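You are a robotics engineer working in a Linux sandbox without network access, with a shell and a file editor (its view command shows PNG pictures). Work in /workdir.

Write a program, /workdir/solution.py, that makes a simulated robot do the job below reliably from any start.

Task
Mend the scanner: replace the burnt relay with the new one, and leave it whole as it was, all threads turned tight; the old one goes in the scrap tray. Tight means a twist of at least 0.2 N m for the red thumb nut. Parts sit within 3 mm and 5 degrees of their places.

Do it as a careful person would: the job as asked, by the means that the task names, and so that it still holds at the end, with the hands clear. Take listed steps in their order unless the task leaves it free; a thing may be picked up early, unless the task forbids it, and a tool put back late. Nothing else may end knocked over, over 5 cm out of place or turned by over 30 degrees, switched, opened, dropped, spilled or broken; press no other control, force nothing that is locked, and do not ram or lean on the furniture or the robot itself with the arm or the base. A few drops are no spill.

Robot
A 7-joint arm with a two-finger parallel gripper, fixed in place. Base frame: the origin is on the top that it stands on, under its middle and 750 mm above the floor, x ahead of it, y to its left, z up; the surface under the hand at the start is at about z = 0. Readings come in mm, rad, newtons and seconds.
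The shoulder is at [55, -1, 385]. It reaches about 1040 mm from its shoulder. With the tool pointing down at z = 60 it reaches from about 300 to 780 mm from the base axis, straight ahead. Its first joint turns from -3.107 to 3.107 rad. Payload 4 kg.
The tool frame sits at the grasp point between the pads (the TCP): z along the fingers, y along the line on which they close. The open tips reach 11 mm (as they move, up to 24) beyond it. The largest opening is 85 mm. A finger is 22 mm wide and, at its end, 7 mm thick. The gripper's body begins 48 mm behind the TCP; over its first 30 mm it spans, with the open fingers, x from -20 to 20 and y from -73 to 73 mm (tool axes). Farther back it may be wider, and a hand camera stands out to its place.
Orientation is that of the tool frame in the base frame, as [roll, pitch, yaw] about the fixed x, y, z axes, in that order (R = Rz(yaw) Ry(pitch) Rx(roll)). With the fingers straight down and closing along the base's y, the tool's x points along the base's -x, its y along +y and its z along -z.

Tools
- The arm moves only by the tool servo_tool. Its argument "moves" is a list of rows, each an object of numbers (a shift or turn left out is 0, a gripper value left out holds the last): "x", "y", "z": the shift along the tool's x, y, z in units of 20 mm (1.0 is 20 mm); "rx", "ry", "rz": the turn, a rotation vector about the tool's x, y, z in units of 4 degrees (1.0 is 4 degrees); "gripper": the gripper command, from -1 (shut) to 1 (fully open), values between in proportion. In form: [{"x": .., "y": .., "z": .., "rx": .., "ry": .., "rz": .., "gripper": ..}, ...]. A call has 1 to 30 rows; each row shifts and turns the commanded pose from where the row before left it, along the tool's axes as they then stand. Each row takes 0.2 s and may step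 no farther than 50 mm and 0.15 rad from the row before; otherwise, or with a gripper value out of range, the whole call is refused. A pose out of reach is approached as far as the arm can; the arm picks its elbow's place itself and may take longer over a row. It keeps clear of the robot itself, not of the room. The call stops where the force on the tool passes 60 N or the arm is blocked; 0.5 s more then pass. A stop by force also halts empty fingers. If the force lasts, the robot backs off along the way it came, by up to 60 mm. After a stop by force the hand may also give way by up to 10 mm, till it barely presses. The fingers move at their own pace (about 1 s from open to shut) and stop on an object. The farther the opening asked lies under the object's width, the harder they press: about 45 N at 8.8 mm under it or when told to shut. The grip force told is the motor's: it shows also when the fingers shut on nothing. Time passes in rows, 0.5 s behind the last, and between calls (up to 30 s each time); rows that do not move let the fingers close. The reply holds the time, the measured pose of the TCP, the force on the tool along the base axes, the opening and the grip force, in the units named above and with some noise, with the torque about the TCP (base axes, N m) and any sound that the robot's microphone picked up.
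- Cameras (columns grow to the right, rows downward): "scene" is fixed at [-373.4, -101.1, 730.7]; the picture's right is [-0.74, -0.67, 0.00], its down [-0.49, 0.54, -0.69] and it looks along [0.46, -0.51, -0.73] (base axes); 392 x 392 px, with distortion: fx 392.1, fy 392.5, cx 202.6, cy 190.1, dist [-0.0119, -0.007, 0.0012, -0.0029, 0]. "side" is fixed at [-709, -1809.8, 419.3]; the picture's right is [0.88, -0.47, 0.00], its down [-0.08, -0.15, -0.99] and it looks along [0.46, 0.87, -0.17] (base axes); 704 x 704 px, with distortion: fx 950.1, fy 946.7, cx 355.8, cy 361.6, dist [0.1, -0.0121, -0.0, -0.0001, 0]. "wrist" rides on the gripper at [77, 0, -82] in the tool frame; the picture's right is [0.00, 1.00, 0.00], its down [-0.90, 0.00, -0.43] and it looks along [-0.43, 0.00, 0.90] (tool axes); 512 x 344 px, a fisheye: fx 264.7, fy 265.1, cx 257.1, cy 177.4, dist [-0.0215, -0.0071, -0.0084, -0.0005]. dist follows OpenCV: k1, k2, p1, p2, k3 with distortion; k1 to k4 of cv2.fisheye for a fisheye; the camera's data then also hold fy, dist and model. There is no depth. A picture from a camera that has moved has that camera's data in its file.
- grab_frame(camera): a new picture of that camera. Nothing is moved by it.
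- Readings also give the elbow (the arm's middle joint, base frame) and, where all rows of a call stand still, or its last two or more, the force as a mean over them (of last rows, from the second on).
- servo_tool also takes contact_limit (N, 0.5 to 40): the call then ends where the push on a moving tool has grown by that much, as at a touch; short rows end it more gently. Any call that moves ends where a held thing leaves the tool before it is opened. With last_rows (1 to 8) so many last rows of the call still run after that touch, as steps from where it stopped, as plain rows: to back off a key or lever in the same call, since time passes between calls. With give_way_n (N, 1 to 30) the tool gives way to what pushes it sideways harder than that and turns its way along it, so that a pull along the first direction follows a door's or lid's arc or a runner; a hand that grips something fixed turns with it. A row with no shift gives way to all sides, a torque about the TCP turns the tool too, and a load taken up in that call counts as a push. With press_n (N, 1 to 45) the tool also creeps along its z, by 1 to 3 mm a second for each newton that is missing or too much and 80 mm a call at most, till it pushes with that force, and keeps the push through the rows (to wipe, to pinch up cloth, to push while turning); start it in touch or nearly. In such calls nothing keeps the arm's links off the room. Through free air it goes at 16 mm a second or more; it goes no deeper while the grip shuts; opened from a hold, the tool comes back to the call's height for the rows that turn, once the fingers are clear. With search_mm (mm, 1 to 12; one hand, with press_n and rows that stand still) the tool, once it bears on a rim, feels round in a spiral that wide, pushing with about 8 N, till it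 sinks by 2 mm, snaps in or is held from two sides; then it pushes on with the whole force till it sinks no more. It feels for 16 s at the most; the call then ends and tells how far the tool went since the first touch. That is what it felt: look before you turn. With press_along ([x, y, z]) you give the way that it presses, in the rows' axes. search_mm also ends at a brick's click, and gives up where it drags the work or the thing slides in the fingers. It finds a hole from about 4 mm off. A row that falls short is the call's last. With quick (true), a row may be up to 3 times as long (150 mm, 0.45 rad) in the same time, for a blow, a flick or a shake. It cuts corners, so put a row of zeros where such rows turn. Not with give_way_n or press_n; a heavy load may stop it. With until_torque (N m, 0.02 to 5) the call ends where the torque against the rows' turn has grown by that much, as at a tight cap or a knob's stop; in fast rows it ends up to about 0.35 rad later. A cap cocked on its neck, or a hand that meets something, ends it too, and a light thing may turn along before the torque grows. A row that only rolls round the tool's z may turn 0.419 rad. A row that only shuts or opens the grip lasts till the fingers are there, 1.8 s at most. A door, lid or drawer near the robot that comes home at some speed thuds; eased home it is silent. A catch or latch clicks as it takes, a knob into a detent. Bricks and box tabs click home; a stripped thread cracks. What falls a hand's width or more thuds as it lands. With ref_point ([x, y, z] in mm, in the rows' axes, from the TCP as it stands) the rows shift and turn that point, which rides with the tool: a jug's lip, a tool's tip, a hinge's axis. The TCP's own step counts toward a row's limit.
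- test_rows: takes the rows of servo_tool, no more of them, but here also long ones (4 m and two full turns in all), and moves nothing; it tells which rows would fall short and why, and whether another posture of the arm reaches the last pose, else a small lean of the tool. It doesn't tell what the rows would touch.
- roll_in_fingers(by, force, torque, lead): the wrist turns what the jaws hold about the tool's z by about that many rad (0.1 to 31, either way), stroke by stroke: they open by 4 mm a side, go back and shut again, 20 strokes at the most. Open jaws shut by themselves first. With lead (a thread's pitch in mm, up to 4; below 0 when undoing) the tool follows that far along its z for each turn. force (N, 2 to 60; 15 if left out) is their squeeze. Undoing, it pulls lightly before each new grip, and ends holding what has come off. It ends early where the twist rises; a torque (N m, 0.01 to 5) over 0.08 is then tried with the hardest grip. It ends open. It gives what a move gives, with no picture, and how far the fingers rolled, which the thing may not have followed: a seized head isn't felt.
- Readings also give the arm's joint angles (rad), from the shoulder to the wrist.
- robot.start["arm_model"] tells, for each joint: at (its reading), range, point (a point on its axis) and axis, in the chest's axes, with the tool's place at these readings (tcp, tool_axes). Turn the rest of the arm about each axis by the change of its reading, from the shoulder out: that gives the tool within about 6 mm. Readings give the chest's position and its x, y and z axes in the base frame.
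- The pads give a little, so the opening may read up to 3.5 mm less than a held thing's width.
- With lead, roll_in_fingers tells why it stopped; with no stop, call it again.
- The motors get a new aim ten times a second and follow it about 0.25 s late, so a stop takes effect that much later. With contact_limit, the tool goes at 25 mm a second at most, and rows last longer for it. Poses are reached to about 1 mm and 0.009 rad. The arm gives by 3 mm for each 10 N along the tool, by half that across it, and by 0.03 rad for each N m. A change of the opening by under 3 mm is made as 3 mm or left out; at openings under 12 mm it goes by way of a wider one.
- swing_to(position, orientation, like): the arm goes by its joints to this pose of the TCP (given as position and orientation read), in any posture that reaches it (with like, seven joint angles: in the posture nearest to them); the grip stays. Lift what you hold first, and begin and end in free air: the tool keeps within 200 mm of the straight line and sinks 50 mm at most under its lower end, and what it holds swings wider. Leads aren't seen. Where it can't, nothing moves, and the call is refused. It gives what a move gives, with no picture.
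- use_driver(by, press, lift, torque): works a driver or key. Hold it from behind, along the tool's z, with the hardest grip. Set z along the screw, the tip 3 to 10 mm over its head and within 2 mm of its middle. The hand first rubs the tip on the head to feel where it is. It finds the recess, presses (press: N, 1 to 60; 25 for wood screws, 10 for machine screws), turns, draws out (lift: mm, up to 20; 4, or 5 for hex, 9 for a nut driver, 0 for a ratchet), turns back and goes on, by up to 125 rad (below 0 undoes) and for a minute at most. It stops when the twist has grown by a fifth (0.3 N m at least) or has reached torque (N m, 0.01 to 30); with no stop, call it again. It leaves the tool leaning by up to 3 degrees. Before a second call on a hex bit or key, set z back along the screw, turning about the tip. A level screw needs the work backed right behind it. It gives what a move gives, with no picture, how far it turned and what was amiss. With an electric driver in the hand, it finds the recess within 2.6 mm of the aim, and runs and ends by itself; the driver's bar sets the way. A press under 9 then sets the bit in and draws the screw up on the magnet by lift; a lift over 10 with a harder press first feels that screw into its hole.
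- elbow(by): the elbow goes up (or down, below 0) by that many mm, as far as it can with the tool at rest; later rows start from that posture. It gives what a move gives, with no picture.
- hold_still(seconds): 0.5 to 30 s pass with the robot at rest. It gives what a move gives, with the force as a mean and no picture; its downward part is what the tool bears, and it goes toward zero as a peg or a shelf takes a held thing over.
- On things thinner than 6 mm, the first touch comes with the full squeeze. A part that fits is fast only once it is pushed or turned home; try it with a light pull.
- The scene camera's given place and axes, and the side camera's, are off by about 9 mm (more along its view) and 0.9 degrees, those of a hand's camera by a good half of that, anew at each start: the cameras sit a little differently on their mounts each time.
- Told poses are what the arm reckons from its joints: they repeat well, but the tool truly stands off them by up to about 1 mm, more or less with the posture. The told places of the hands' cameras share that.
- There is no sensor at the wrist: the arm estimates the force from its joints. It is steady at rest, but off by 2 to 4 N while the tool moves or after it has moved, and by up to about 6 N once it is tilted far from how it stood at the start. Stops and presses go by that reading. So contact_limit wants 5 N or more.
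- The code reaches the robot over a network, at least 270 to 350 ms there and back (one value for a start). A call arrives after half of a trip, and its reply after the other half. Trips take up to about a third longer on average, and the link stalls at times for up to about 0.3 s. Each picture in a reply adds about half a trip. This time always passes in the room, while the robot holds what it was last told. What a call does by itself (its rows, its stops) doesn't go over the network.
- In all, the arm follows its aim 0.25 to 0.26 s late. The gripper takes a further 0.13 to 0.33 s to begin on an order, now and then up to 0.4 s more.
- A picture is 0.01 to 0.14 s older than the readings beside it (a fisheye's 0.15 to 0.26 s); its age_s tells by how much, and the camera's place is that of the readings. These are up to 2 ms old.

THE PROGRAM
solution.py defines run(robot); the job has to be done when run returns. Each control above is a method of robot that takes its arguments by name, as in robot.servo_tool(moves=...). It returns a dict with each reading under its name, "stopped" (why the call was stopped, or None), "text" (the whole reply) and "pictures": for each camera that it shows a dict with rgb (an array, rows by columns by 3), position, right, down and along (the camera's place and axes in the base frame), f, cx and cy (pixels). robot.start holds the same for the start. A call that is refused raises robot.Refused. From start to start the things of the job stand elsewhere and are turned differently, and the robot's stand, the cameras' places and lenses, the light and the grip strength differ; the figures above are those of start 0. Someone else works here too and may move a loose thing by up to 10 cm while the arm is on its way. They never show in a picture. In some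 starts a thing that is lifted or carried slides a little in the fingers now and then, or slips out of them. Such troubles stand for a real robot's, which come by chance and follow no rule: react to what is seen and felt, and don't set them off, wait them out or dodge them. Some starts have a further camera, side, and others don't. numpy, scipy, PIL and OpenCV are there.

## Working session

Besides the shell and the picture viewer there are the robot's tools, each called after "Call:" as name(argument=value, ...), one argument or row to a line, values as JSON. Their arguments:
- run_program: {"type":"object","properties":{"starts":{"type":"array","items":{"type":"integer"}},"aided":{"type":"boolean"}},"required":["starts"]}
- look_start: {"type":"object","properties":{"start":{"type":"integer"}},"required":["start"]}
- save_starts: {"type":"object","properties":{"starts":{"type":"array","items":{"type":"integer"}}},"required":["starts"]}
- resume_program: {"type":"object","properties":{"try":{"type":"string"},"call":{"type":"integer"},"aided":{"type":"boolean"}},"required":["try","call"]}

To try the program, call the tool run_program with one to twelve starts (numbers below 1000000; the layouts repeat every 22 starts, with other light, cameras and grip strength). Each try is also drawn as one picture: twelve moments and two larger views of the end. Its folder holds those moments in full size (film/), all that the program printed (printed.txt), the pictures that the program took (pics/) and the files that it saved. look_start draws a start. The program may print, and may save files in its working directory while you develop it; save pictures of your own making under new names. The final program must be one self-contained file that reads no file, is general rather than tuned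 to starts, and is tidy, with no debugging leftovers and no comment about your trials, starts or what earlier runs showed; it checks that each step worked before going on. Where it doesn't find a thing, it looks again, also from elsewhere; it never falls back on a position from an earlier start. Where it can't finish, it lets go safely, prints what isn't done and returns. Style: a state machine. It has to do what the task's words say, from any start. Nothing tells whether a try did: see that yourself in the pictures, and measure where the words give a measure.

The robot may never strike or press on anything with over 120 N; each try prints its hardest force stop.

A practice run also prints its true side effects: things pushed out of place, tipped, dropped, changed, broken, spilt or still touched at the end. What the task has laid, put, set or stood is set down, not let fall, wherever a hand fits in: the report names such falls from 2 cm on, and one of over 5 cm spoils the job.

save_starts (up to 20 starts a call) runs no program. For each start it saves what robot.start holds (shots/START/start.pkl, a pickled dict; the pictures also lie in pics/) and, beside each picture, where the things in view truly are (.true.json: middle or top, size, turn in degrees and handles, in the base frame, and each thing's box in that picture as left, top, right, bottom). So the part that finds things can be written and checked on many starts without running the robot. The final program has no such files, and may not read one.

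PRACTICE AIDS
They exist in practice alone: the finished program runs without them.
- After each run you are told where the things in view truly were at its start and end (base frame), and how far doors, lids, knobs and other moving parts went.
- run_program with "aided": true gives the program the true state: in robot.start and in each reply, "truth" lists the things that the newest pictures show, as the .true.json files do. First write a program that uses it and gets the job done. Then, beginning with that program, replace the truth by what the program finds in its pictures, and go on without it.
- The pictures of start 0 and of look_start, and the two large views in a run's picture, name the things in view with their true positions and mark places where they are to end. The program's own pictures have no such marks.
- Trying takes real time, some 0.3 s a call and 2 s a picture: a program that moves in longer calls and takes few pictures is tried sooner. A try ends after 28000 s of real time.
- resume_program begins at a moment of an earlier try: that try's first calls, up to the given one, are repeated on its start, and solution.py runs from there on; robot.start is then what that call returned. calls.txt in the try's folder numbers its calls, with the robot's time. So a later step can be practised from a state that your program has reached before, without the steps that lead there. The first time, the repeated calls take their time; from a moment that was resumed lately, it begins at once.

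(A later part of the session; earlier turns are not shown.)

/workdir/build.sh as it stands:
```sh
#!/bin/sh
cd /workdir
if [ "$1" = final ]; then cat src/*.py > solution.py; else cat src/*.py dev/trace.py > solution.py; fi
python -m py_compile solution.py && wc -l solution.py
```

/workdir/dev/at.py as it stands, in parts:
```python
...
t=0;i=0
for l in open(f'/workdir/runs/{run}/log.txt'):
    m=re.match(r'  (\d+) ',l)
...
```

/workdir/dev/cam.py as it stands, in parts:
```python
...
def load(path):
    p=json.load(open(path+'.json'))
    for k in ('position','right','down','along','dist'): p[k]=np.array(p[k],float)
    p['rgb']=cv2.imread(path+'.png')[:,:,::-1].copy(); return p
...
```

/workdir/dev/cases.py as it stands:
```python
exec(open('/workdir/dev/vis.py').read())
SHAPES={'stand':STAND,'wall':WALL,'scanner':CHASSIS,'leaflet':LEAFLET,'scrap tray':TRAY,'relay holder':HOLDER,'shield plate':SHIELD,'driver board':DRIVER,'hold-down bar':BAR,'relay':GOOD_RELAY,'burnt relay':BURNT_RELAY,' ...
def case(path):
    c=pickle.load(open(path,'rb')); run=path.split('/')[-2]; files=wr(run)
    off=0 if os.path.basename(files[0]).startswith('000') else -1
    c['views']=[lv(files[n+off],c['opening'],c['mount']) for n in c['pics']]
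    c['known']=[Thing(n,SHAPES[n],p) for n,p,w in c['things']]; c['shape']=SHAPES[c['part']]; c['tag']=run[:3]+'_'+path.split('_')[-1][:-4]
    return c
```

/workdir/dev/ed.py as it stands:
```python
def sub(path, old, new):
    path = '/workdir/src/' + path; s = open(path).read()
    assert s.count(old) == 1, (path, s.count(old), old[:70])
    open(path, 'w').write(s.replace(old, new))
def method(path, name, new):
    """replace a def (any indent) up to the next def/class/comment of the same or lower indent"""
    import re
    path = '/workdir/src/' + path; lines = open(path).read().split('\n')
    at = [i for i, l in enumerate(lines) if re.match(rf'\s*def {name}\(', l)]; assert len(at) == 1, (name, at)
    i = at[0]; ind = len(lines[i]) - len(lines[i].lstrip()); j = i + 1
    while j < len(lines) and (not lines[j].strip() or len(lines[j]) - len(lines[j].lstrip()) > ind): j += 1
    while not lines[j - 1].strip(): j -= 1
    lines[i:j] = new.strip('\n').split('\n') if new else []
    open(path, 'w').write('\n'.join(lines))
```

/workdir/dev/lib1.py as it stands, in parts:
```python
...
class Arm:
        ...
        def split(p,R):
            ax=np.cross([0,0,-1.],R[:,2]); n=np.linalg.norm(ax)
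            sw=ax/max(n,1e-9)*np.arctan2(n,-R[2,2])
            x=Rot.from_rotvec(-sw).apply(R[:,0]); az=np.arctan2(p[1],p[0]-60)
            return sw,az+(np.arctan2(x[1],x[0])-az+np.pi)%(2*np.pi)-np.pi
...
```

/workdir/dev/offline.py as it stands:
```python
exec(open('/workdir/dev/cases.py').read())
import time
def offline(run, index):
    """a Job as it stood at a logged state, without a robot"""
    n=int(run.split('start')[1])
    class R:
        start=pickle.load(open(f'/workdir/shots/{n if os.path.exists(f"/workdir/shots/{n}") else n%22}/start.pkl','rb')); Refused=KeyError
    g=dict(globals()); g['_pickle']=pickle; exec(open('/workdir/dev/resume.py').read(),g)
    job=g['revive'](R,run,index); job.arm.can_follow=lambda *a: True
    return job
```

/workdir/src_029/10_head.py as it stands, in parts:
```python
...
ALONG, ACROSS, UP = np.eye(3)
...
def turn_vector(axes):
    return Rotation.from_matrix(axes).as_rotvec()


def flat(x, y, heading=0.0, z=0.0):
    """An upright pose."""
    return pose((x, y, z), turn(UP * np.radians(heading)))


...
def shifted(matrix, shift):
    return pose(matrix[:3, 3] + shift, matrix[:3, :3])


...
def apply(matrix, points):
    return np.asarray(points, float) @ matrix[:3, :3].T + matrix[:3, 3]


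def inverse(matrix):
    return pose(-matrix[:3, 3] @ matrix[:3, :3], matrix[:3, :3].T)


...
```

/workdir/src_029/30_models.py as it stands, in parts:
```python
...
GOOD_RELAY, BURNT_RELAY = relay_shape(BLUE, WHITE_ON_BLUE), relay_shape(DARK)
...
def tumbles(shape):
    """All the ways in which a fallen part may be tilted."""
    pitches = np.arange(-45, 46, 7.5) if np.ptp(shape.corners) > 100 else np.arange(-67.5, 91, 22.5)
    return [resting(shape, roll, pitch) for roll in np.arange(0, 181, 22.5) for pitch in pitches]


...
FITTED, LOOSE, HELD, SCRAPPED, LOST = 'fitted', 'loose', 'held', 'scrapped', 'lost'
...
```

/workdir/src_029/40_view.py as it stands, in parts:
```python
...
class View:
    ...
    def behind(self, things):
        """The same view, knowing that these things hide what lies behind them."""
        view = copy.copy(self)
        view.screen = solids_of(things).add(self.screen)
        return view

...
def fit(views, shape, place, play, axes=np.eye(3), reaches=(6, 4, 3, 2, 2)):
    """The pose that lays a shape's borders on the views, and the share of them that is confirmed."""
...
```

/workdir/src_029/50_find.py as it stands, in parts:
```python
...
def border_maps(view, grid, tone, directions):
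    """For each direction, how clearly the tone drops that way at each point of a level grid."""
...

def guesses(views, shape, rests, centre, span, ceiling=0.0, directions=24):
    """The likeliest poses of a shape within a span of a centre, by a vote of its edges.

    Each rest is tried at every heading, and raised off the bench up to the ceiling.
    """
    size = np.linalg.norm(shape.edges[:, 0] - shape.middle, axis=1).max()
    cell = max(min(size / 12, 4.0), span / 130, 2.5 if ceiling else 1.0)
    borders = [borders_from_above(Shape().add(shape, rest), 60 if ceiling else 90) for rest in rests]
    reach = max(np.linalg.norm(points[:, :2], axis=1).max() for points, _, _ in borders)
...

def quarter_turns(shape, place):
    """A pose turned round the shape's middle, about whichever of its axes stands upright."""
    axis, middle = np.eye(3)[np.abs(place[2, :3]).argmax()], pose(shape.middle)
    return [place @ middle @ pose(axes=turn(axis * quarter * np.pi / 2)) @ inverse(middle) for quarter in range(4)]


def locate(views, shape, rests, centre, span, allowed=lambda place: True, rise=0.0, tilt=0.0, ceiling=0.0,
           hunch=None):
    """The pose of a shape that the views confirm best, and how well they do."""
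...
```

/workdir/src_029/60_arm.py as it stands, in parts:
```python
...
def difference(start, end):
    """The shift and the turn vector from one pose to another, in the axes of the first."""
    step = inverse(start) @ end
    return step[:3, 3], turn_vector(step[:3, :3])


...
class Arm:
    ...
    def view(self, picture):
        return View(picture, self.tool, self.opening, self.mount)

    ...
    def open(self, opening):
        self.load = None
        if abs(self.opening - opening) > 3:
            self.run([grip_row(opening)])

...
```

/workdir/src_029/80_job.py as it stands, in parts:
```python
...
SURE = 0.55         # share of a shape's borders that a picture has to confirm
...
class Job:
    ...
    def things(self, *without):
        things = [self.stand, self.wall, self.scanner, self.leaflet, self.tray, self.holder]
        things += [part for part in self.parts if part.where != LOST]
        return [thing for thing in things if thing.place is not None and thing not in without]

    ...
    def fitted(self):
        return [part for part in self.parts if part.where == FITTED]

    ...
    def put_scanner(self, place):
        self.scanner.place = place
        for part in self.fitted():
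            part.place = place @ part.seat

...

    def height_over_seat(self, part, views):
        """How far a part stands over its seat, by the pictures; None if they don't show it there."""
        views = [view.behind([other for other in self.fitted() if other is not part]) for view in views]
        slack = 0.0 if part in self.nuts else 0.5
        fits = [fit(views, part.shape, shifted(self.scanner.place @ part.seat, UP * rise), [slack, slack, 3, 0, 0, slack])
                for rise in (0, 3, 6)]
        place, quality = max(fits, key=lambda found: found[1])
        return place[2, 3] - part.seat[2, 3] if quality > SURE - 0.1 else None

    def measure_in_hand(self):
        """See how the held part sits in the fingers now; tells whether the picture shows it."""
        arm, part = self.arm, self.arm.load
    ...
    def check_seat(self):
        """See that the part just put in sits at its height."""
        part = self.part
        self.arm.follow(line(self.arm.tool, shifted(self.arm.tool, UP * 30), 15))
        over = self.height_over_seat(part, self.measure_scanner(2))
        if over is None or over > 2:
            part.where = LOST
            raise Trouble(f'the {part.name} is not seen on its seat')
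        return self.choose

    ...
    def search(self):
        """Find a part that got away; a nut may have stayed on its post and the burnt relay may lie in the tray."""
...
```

```bash
cd /workdir; ls -d runs/030*; for n in 122 103 104; do echo "-- $n"; ls runs/030_start$n 2>/dev/null | tr '\n' ' '; tail -3 runs/030_start$n/printed.txt 2>/dev/null; tail -4 runs/030_start$n/log.txt 2>/dev/null | cut -c1-170; tail -2 runs/030_start$n/calls.txt 2>/dev/null; done; free -m; cat /sys/fs/cgroup/memory.max /sys/fs/cgroup/memory.peak /sys/fs/cgroup/memory.events 2>/dev/null; df -h /workdir /tmp | cat; du -sh runs; tail -3 runs/016_start9/log.txt | cut -c1-150; tail -3 runs/016_start9/printed.txt
```

```text
runs/030_start102
runs/030_start103
runs/030_start104
runs/030_start106
runs/030_start107
runs/030_start108
runs/030_start109
runs/030_start119
runs/030_start121
runs/030_start122
runs/030_start123
runs/030_start124
-- 122
calls.txt film film.png log.txt pics printed.txt solution.py states.pkl     pic 9 look_from<look_closely<find op85.2
  66 look_from<look_closely<find [403.8 301.  106.2] tw-135 ln0.0 F[0.9, 0.2, -2.5] Tz-0.17 op85.2 g0.2 q3=0.76 q6=0.78 eg91 
  68 raise_elbow<look_from<look_closely [404.2 300.8 106. ] tw-135 ln0.1 F[0.2, 0.9, -0.7] Tz-0.06 op85.2 g0.0 q3=0.35 q6=0.59 eg176 out of reach, approached as far as th
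    pic 10 look_from<look_closely<find op85.2
23 67.8 s elbow
24 68.2 s grab_frame
-- 103
log.txt pics printed.txt solution.py states.pkl     pic 9 look_from<look_closely<find op85.1
  66 look_from<look_closely<find [340.7 573.  106.2] tw-135 ln0.4 F[-0.7, 0.8, 0.4] Tz0.04 op85.1 g0.1 q3=0.62 q6=1.10 eg176 
  69 raise_elbow<look_from<look_closely [340.2 573.1 105.9] tw-135 ln0.4 F[-0.2, 0.5, 2.1] Tz-0.01 op85.1 g0.2 q3=0.08 q6=1.00 eg222 out of reach, approached as far as th
    pic 10 look_from<look_closely<find op85.1
-- 104
log.txt pics printed.txt solution.py states.pkl     pic 9 look_from<look_closely<find op85.3
  65 look_from<look_closely<find [202.  650.7 106.1] tw-135 ln0.2 F[-1.8, -0.4, 0.6] Tz-0.08 op85.3 g0.0 q3=0.66 q6=1.21 eg194 
  67 raise_elbow<look_from<look_closely [201.8 651.2 106.2] tw-135 ln0.2 F[-1.0, -1.1, 0.2] Tz-0.16 op85.3 g0.1 q3=0.17 q6=1.11 eg237 out of reach, approached as far as t
    pic 10 look_from<look_closely<find op85.3
               total        used        free      shared  buff/cache   available
Mem:            3984         352        3630          13         229        3631
Swap:              0           0           0
Filesystem      Size  Used Avail Use% Mounted on
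/dev/vda        252G  3.6G   78G   5% /
/dev/vda        252G  3.6G   78G   5% /
2.0G	runs
    fit NUT height_over_seat<inspect q0.87 d[ 0.   0.  -2.7  0.   0.   0. ] at [366.53 353.52  95.3    0.     0.    -9.71]
    fit NUT height_over_seat<inspect q0.87 d[ 0.    0.   -5.68  0.    0.    0.  ] at [366.53 353.52  95.32   0.     0.    -9.71]
  1175 inspect [279.2 369.  250.7] tw21 ln0.2 F[0.5, 1.8, -3.4] Tz-0.03 op38.1 g0.0 q3=-0.208 
mount: the new relay did not go down to its seat
Done: the new relay is in, the scanner is closed and the burnt relay is in the scrap tray.
```

```bash
cd /workdir && cat > /tmp/o.py <<'EOF'
exec(open('/workdir/dev/offline.py').read())
import resource
rss=lambda: resource.getrusage(resource.RUSAGE_SELF).ru_maxrss//1024
print('start',rss())
run='029_start52'; job=offline(run,0); print('revived',rss())
views=[lv(p,85,job.arm.mount) for p in wr(run)[7:11]]
for part in (job.new,job.plates[0],job.plates[1],job.plates[2],job.nuts[0]):
    t=time.time(); locate(views,part.shape,tumbles(part.shape),job.new.middle,130,lambda p:True,10,10,112); print(part.name,rss(),round(time.time()-t,1))
EOF
python /tmp/o.py
```

```text
start 84
revived 120
new relay 556 36.1
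shield plate 556 38.1
driver board 727 47.4
hold-down bar 727 38.1
first thumb nut 727 25.7
```

```bash
cd /workdir && python - <<'EOF'
exec(open('/workdir/dev/ed.py').read())
method('50_find.py', 'border_volume', '''
def border_stacks(views, grid, cell, tone, levels, directions):
    """For each level, counted in cells over the bench, the border maps of it and of every second level above."""
    order = sorted(levels, key=lambda level: (level % 2, level))
    volume = np.empty((len(order), directions, *grid.shape[:2]), np.uint8)
    for index, level in enumerate(order):
        maps = sum(border_maps(view, grid + UP * level * cell, tone, directions) for view in views)
        volume[index] = maps * 255 / len(views)
    return {level: volume[index:] for index, level in enumerate(order)}
''')
sub('50_find.py', "volumes = {tone: border_volume(views, grid, cell, np.array(tone), levels[tone], directions) for tone in levels}",
 "by_tone = {tone: border_stacks(views, grid, cell, np.array(tone), levels[tone], directions) for tone in levels}")
sub('50_find.py', "stacks = [volumes[tone][round(z / cell)::2][:len(rises)] for", "stacks = [by_tone[tone][round(z / cell)][:len(rises)] for")
EOF
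cat >> /tmp/o.py <<'EOF'
new=guesses(views,GOOD_RELAY,tumbles(GOOD_RELAY)[::9],job.new.middle,130,112)
src=open('/workdir/src_029/50_find.py').read(); exec(src[src.index('def guesses'):src.index('def quarter_turns')])
old=guesses(views,GOOD_RELAY,tumbles(GOOD_RELAY)[::9],job.new.middle,130,112)
print(len(new),len(old),np.allclose(new,old))
EOF
sed -i 's/for part in (job.new,job.plates\[0\],job.plates\[1\],job.plates\[2\],job.nuts\[0\])/for part in (job.new,job.plates[1])/' /tmp/o.py; python /tmp/o.py 2>&1 | grep -v Gimbal; grep -v 'pic ' runs/030_start102/log.txt | grep -E '^(==|!!)' | tr '\n' ';' | cut -c1-1500
```

```text
start 84
revived 121
new relay 180 34.7
driver board 182 31.6
scanner [ 406.86 -140.78    0.      0.      0.    159.05] 0.74 199 60 2.6
leaflet [374.41  70.32   0.     0.     0.    -1.14] 0.88 236 101 8.4
driver [ 424.26 -116.91   20.3   180.      0.    157.87] 0.36 236 62 4.4
relay [ 504.16    0.3     7.95 -176.07   90.      0.  ] 0.91 236 66 2.7
-0.10000000000000142 22.6
320 320 True
== set_right new relay;== lay_down new relay;== set_right new relay;== lay_down new relay;== set_right new relay;== unscrew first thumb nut;== park first thumb nut;== unscrew second thumb nut;== park second thumb nut;== lift_off shield plate;== park shield plate;== lift_off driver board;== park driver board;== lift_off hold-down bar;== park hold-down bar;!! park: the hold-down bar slipped out of the fingers;== unwind hold-down bar;== search hold-down bar;== set_right hold-down bar;== tell_burnt None;== lift_off burnt relay;== scrap burnt relay;== fetch new relay;== mount new relay;!! mount: the new relay slipped out of the fingers;== search new relay;== set_right new relay;== lay_down new relay;== set_right new relay;== fetch new relay;== mount new relay;!! check_seat: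 the new relay is not seen on its seat;== search new relay;== set_right new relay;== lay_down new relay;== set_right new relay;== fetch new relay;== mount new relay;== fetch hold-down bar;== mount hold-down bar;== fetch driver board;== mount driver board;== fetch shield plate;== mount shield plate;== fetch first thumb nut;== mount first thumb nut;== fetch second thumb nut;== mount second thumb nut;== inspect None;
```

```bash
cd /workdir && L=runs/030_start102/log.txt; a=$(grep -n '^== mount new relay' $L | sed -n 2p | cut -d: -f1); sed -n "$a,$((a+62))p" $L | cut -c1-235
```

```text
== mount new relay
  1138 look_from<scanner_views<measure_scanner [329.4 304.6 169.4] tw-2 ln0.5 F[0.1, -0.5, -1.1] Tz-0.03 op28.1 g50.8 q3=0.25 q6=0.61 eg262 
    pic 79 look_from<scanner_views<measure_scanner op28.1
    fit shape measure_scanner<mount q0.82 d[0.23 0.28 0.   0.   0.   0.04] at [ 329.76  303.47    0.      0.      0.   -133.29]
  1141 mount [342.4 316.5 102.2] tw-2 ln0.2 F[0.7, -0.3, 1.2] Tz0.04 op28.1 g50.5 q3=0.17 q6=0.47 eg266 
    pic 80 measure_in_hand<mount op28.1
    fit GOOD_RELAY measure_in_hand<mount q0.78 d[-0.06 -0.18  0.    0.01 -0.11 -0.03] at [ 342.3   316.6    66.12    0.11    0.11 -133.07]
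    in hand new relay ok=True q0.78 d[ 0.06 -0.18  0.  ] [-0.01 -0.11  0.03] now [-0.14 -0.09 36.08] at [ 342.3   316.6    66.12    0.11    0.11 -133.07]
  1144 feel<lower<mount [341.6 317.1  75.2] tw-2 ln0.6 F[0.3, -1.0, 1.2] Tz0.18 op28.1 g50.5 q3=0.14 q6=0.41 eg269 
  1146 steer<mount [342.6 317.5  72.4] tw-2 ln0.1 F[0.2, -1.0, 1.0] Tz0.11 op28.1 g0.4 q3=0.15 q6=0.40 eg266 
  1147 steer<mount [343.3 316.8  72.8] tw-2 ln0.2 F[0.9, -0.7, 1.5] Tz0.07 op28.1 g50.7 q3=0.15 q6=0.39 eg268 
  1149 steer<mount [342.2 317.6  71.9] tw-2 ln0.6 F[1.1, 0.5, 1.6] Tz0.02 op28.1 g50.7 q3=0.14 q6=0.39 eg270 
  1150 steer<mount [342.3 317.2  72.5] tw-2 ln0.5 F[1.6, 2.0, 1.0] Tz0.02 op28.1 g51.0 q3=0.14 q6=0.39 eg268 
  1151 steer<mount [343.  317.1  70.7] tw-2 ln0.2 F[1.3, 1.1, 5.0] Tz0.13 op28.1 g51.3 q3=0.14 q6=0.39 eg268 
  1153 steer<mount [342.9 317.1  70.7] tw-2 ln0.3 F[1.7, 1.1, 6.4] Tz0.14 op28.1 g50.8 q3=0.14 q6=0.39 eg268 
  1154 steer<mount [343.  317.2  70.3] tw-2 ln0.2 F[1.5, 0.7, 8.1] Tz0.14 op28.1 g51.0 q3=0.14 q6=0.39 eg268 
  1155 steer<mount [342.9 317.   70.2] tw-2 ln0.3 F[2.4, 1.4, 8.0] Tz0.13 op28.1 g51.0 q3=0.14 q6=0.39 eg268 
  1157 feel<lower<mount [342.7 316.9  68.4] tw-2 ln0.6 F[0.9, -1.9, 2.0] Tz0.12 op28.1 g51.0 q3=0.14 q6=0.38 eg268 stopped in row 4: TOUCH row's line, as far along as the tool got
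  1159 feel<lower<mount [342.7 316.9  68.4] tw-2 ln0.6 F[0.2, -2.4, 1.2] Tz0.1 op28.1 g50.6 q3=0.14 q6=0.38 eg268 stopped in row 3: TOUCH row's line, as far along as the tool got
  1162 press<mount [343.3 317.6  65.4] tw-2 ln0.2 F[-1.7, -3.7, 20.6] Tz0.05 op28.1 g51.0 q3=0.14 q6=0.39 eg264 heard: snap
    pic 81 measure_in_hand<mount op28.1
    fit GOOD_RELAY measure_in_hand<mount q0.51 d[-0.55 -0.24  0.    0.04 -0.08  0.01] at [ 343.28  318.04   29.32    0.27   -0.38 -133.34]
    in hand new relay ok=True q0.75 d[-0.34 -0.1   3.89] [-0.05  6.27  0.01] now [-0.49 -0.19 39.97] at [ 342.76  317.28   25.43    0.3     5.98 -133.36]
  1171 open<let_go<mount [343.2 317.4  65.5] tw-2 ln0.2 F[-0.3, -1.7, 0.9] Tz0.05 op43.7 g0.1 q3=0.14 q6=0.39 eg265 
  1172 check_seat [342.3 317.3  85.9] tw-2 ln0.1 F[-0.6, -0.1, -0.4] Tz0.01 op43.7 g0.0 q3=0.15 q6=0.43 eg267 
  1175 look_from<scanner_views<measure_scanner [330.3 303.7 170.4] tw-2 ln0.1 F[0.6, 0.1, 0.9] Tz-0.09 op43.7 g0.2 q3=0.21 q6=0.61 eg270 
    pic 82 look_from<scanner_views<measure_scanner op43.7
    fit shape measure_scanner<check_seat q0.81 d[0.39 0.15 0.   0.   0.   0.06] at [ 329.56  303.44    0.      0.      0.   -133.27]
  1180 look_from<scanner_views<measure_scanner [330.3 302.8 170.3] tw89 ln0.1 F[1.9, -0.7, 1.3] Tz-0.06 op43.7 g0.1 q3=-0.23 q6=0.61 eg331 
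    pic 83 look_from<scanner_views<measure_scanner op43.7
    fit shape measure_scanner<check_seat q0.74 d[0.23 0.21 0.   0.   0.   0.04] at [ 329.71  303.51    0.      0.      0.   -133.29]
    fit GOOD_RELAY height_over_seat<check_seat q0.84 d[ 2.36 -0.37  2.18  0.    0.   -0.28] at [ 340.16  315.15   25.68    0.      0.   -133.57]
    fit GOOD_RELAY height_over_seat<check_seat q0.84 d[ 2.36 -0.36 -0.75  0.    0.   -0.29] at [ 340.17  315.14   25.75    0.      0.   -133.58]
    fit GOOD_RELAY height_over_seat<check_seat q0.84 d[ 2.36 -0.36 -3.68  0.    0.   -0.3 ] at [ 340.17  315.14   25.82    0.      0.   -133.58]
!! check_seat: the new relay is not seen on its seat
  1184 feel<draw_up<back_off [330.4 303.5 189.8] tw89 ln0.1 F[1.7, -0.1, -0.1] Tz0.03 op43.7 g0.1 q3=-0.24 q6=0.67 eg332 
== search new relay
  1188 look_from<look_closely<find [282.1 312.5 170. ] tw135 ln0.3 F[-0.2, -2.3, 1.5] Tz-0.04 op43.7 g0.0 q3=-0.46 q6=0.62 eg329 
  1189 raise_elbow<look_from<look_closely [282.3 312.9 170.5] tw135 ln0.3 F[-0.2, -2.1, 0.6] Tz-0.02 op43.7 g0.0 q3=-0.32 q6=0.59 eg312 out of reach, approached as far as the arm can: row 1
    pic 84 look_from<look_closely<find op43.7
  1195 look_from<look_closely<find [338.5 376.2 170. ] tw45 ln0.1 F[1.4, -1.7, 0.3] Tz-0.1 op43.7 g0.1 q3=0.12 q6=0.72 eg257 
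    pic 85 look_from<look_closely<find op43.7
  1200 look_from<look_closely<find [401.8 320.2 170.1] tw-45 ln0.1 F[-0.3, -0.1, 0.3] Tz0.06 op43.7 g0.2 q3=0.60 q6=0.82 eg219 
  1202 raise_elbow<look_from<look_closely [402.  320.1 170. ] tw-45 ln0.1 F[1.0, -0.2, 0.8] Tz0.13 op43.7 g0.0 q3=0.29 q6=0.75 eg274 out of reach, approached as far as the arm can: row 1
    pic 86 look_from<look_closely<find op43.7
  1207 look_from<look_closely<find [345.2 256.6 169.9] tw-135 ln0.5 F[-0.2, -1.0, 0.8] Tz-0.04 op43.7 g0.1 q3=0.70 q6=0.68 eg213 
  1209 raise_elbow<look_from<look_closely [345.4 256.6 169.8] tw-135 ln0.3 F[-1.0, -2.0, -0.1] Tz-0.05 op43.7 g0.0 q3=0.41 q6=0.60 eg264 out of reach, approached as far as the arm can: row 1
    pic 87 look_from<look_closely<find op43.7
    locate GOOD_RELAY spot<look_closely<find q0.86 at [ 342.76  317.29   25.28    0.43    6.77 -133.99]
== set_right new relay
  1241 look_from<look_closely<find [344.1 256.6 147.1] tw-135 ln0.3 F[-0.7, -0.4, -0.3] Tz0.23 op43.7 g0.0 q3=0.39 q6=0.54 eg262 
    pic 88 look_from<look_closely<find op43.7
  1246 look_from<look_closely<find [401.4 319.5 146.5] tw-45 ln0.2 F[0.9, -0.6, 0.2] Tz-0.01 op43.7 g0.1 q3=-0.03 q6=0.67 eg316 
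    pic 89 look_from<look_closely<find op43.7
  1252 look_from<look_closely<find [337.9 375.1 147.8] tw45 ln0.2 F[1.9, -1.9, 0.9] Tz-0.05 op43.7 g0.0 q3=-0.50 q6=0.73 eg307 
  1254 raise_elbow<look_from<look_closely [337.2 375.  147.4] tw45 ln0.3 F[1.2, -0.3, 0.3] Tz-0.09 op43.7 g0.1 q3=-0.17 q6=0.66 eg290 out of reach, approached as far as the arm can: row 1
    pic 90 look_from<look_closely<find op43.7
  1259 look_from<look_closely<find [281.8 311.9 147.9] tw135 ln0.3 F[1.3, 0.1, -0.4] Tz-0.05 op43.7 g0.0 q3=-0.58 q6=0.61 eg324 
  1262 raise_elbow<look_from<look_closely [282.1 312.3 147.7] tw135 ln0.3 F[1.1, -0.2, -0.8] Tz-0.02 op43.7 g0.1 q3=-0.26 q6=0.52 eg306 out of reach, approached as far as the arm can: row 1
    pic 91 look_from<look_closely<find op43.7
    locate GOOD_RELAY spot<look_closely<find q0.91 at [342.52 317.39  25.    -0.26  -6.27  46.6 ]
    can_follow plan_move<set_right True
  1299 reach_for<pick_up<set_right [341.1 315.4 106.9] tw-1 ln0.3 F[0.5, -0.5, -0.2] Tz0.06 op43.7 g0.1 q3=0.37 q6=0.52 eg226 
```

```bash
cd /workdir && cat > /tmp/seat.py <<'EOF'
exec(open('/workdir/dev/offline.py').read())
import warnings; warnings.filterwarnings('ignore')
runs=[os.path.basename(r) for r in sorted(glob.glob('/workdir/runs/02[789]_*')+glob.glob('/workdir/runs/030_*'))]
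res=collections.defaultdict(list)
for run in runs[int(sys.argv[1])::2]:
    L=open(f'/workdir/runs/{run}/log.txt').read().split('\n'); idx=-1; pics=[]; cases=[]; name=None
    for l in L:
        if l.startswith('=='): idx+=1; name=l.split(' ',2)[2]
        if (m:=re.match(r'\s+pic (\d+) .* op([\d.]+)',l)): pics.append((int(m[1]),float(m[2])))
        if 'fit shape measure_scanner' in l: sc=[float(x) for x in l.split('at [')[1].strip(' ]').split()]
        if re.search('height_over_seat<(check_seat|screw_down)',l) and (not cases or cases[-1][1]!=pics[-2:]): cases.append((idx,pics[-2:],sc,name))
    files=wr(run)
    for idx,pp,sc,name in cases:
        job=offline(run,idx); part=next(p for p in job.parts if p.name==name); part.where=FITTED; job.arm.load=None
        job.put_scanner(flat(sc[0],sc[1],sc[5]))
        views=[lv(files[n],op,job.arm.mount).behind(job.things(job.scanner,*job.fitted())).behind([o for o in job.fitted() if o is not part]) for n,op in pp]
        seat=job.scanner.place@part.seat; spin=0 if part in job.nuts else 2
        fits=[fit(views,part.shape,shifted(seat,UP*r),[1,1,3,3,3,spin],seat[:3,:3]) for r in (0,3,6)]
        place,q=max(fits,key=lambda f:f[1]); d=inverse(seat)@place
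        mid=apply(d,part.shape.middle)-part.shape.middle
        res[name.replace('first ','').replace('second ','')].append([*mid,*np.degrees(turn_vector(d[:3,:3])),q,int(run.split('start')[1])])
pickle.dump(dict(res),open(f'/tmp/seat{sys.argv[1]}.pkl','wb'))
EOF
(python /tmp/seat.py 0 & python /tmp/seat.py 1; wait); python - <<'EOF'
import pickle,numpy as np
np.set_printoptions(precision=2,suppress=True,linewidth=170)
a,b=(pickle.load(open(f'/tmp/seat{i}.pkl','rb')) for i in (0,1))
for k in a:
    r=np.array(a[k]+b[k]); print(k,len(r)); print(' med',np.median(r,0)[:7]); print(' min',r.min(0)[:7]); print(' max',r.max(0)[:7])
    ang=np.linalg.norm(r[:,3:6],axis=1); off=np.linalg.norm(r[:,:3],axis=1); print(' angles',np.sort(ang)[-5:],r[np.argsort(ang)[-3:],7],'offsets',np.sort(off)[-4:])
EOF
```

```text
new relay 23
 med [ 0.11  0.01  0.59 -0.01  0.07  0.09  0.96]
 min [-0.35 -0.42 -0.63 -0.61 -0.45 -0.76  0.92]
 max [1.55 0.46 2.09 0.81 5.03 1.55 0.97]
 angles [0.97 1.01 1.1  1.64 5.09] [ 17.  57. 102.] offsets [1.36 1.56 1.7  2.64]
hold-down bar 22
 med [-0.18  0.14  0.58 -0.09 -0.03  0.09  0.92]
 min [-0.85 -0.84 -0.04 -1.07 -0.39 -0.41  0.84]
 max [0.48 0.7  1.17 0.96 0.29 0.42 0.93]
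 angles [0.82 0.86 0.9  0.99 1.12] [107.  47.  21.] offsets [1.02 1.08 1.26 1.27]
driver board 22
 med [ 0.04 -0.08  0.36  0.47 -0.04  0.02  0.74]
 min [-0.97 -0.61 -0.38 -0.89 -0.32 -0.26  0.66]
 max [0.87 0.32 1.16 0.86 0.28 0.31 0.77]
 angles [0.74 0.75 0.83 0.91 0.91] [ 45. 102.  17.] offsets [1.12 1.13 1.19 1.4 ]
shield plate 22
 med [ 0.2  -0.06  0.11 -0.09  0.02  0.1   0.94]
 min [-1.29 -0.43 -0.32 -0.4  -0.2  -0.35  0.89]
 max [1.07 0.74 0.41 0.24 0.27 0.42 0.96]
 angles [0.42 0.43 0.43 0.45 0.57] [47. 21. 57.] offsets [1.07 1.08 1.1  1.43]
thumb nut 44
 med [-0.   -0.02  0.07 -0.06  0.18  0.    0.95]
 min [-0.82 -0.36 -1.51 -1.76 -3.77 -0.    0.84]
 max [0.56 0.55 1.35 1.94 2.99 0.   0.98]
 angles [1.97 2.22 2.82 2.99 4.13] [ 45. 102.  51.] offsets [1.01 1.16 1.5  1.65]
```

```bash
cd /workdir && python - <<'EOF'
exec(open('/workdir/dev/ed.py').read())
method('80_job.py', 'height_over_seat', '''
    def height_over_seat(self, part, views):
        """How far a part stands over its seat, by the pictures; None unless they show it squarely there."""
        views = [view.behind([other for other in self.fitted() if other is not part]) for view in views]
        seat, play = self.scanner.place @ part.seat, [0, 0, 3, 0, 0, 0] if part in self.nuts else [1, 1, 3, 3, 3, 2]
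        fits = [fit(views, part.shape, shifted(seat, UP * rise), play) for rise in (0, 3, 6)]
        place, quality = max(fits, key=lambda found: found[1])
        shift, vector = difference(seat, place)
        square = np.linalg.norm(shift[:2]) < 2.5 and np.linalg.norm(vector) < np.radians(3)
        return shift[2] if square and quality > SURE - 0.1 else None
''')
sub('80_job.py', "if over is None or over > 2:\n            part.where = LOST", "if over is None or over > 2.4:\n            part.where = LOST")
EOF
./build.sh
```

```text
1985 solution.py
```

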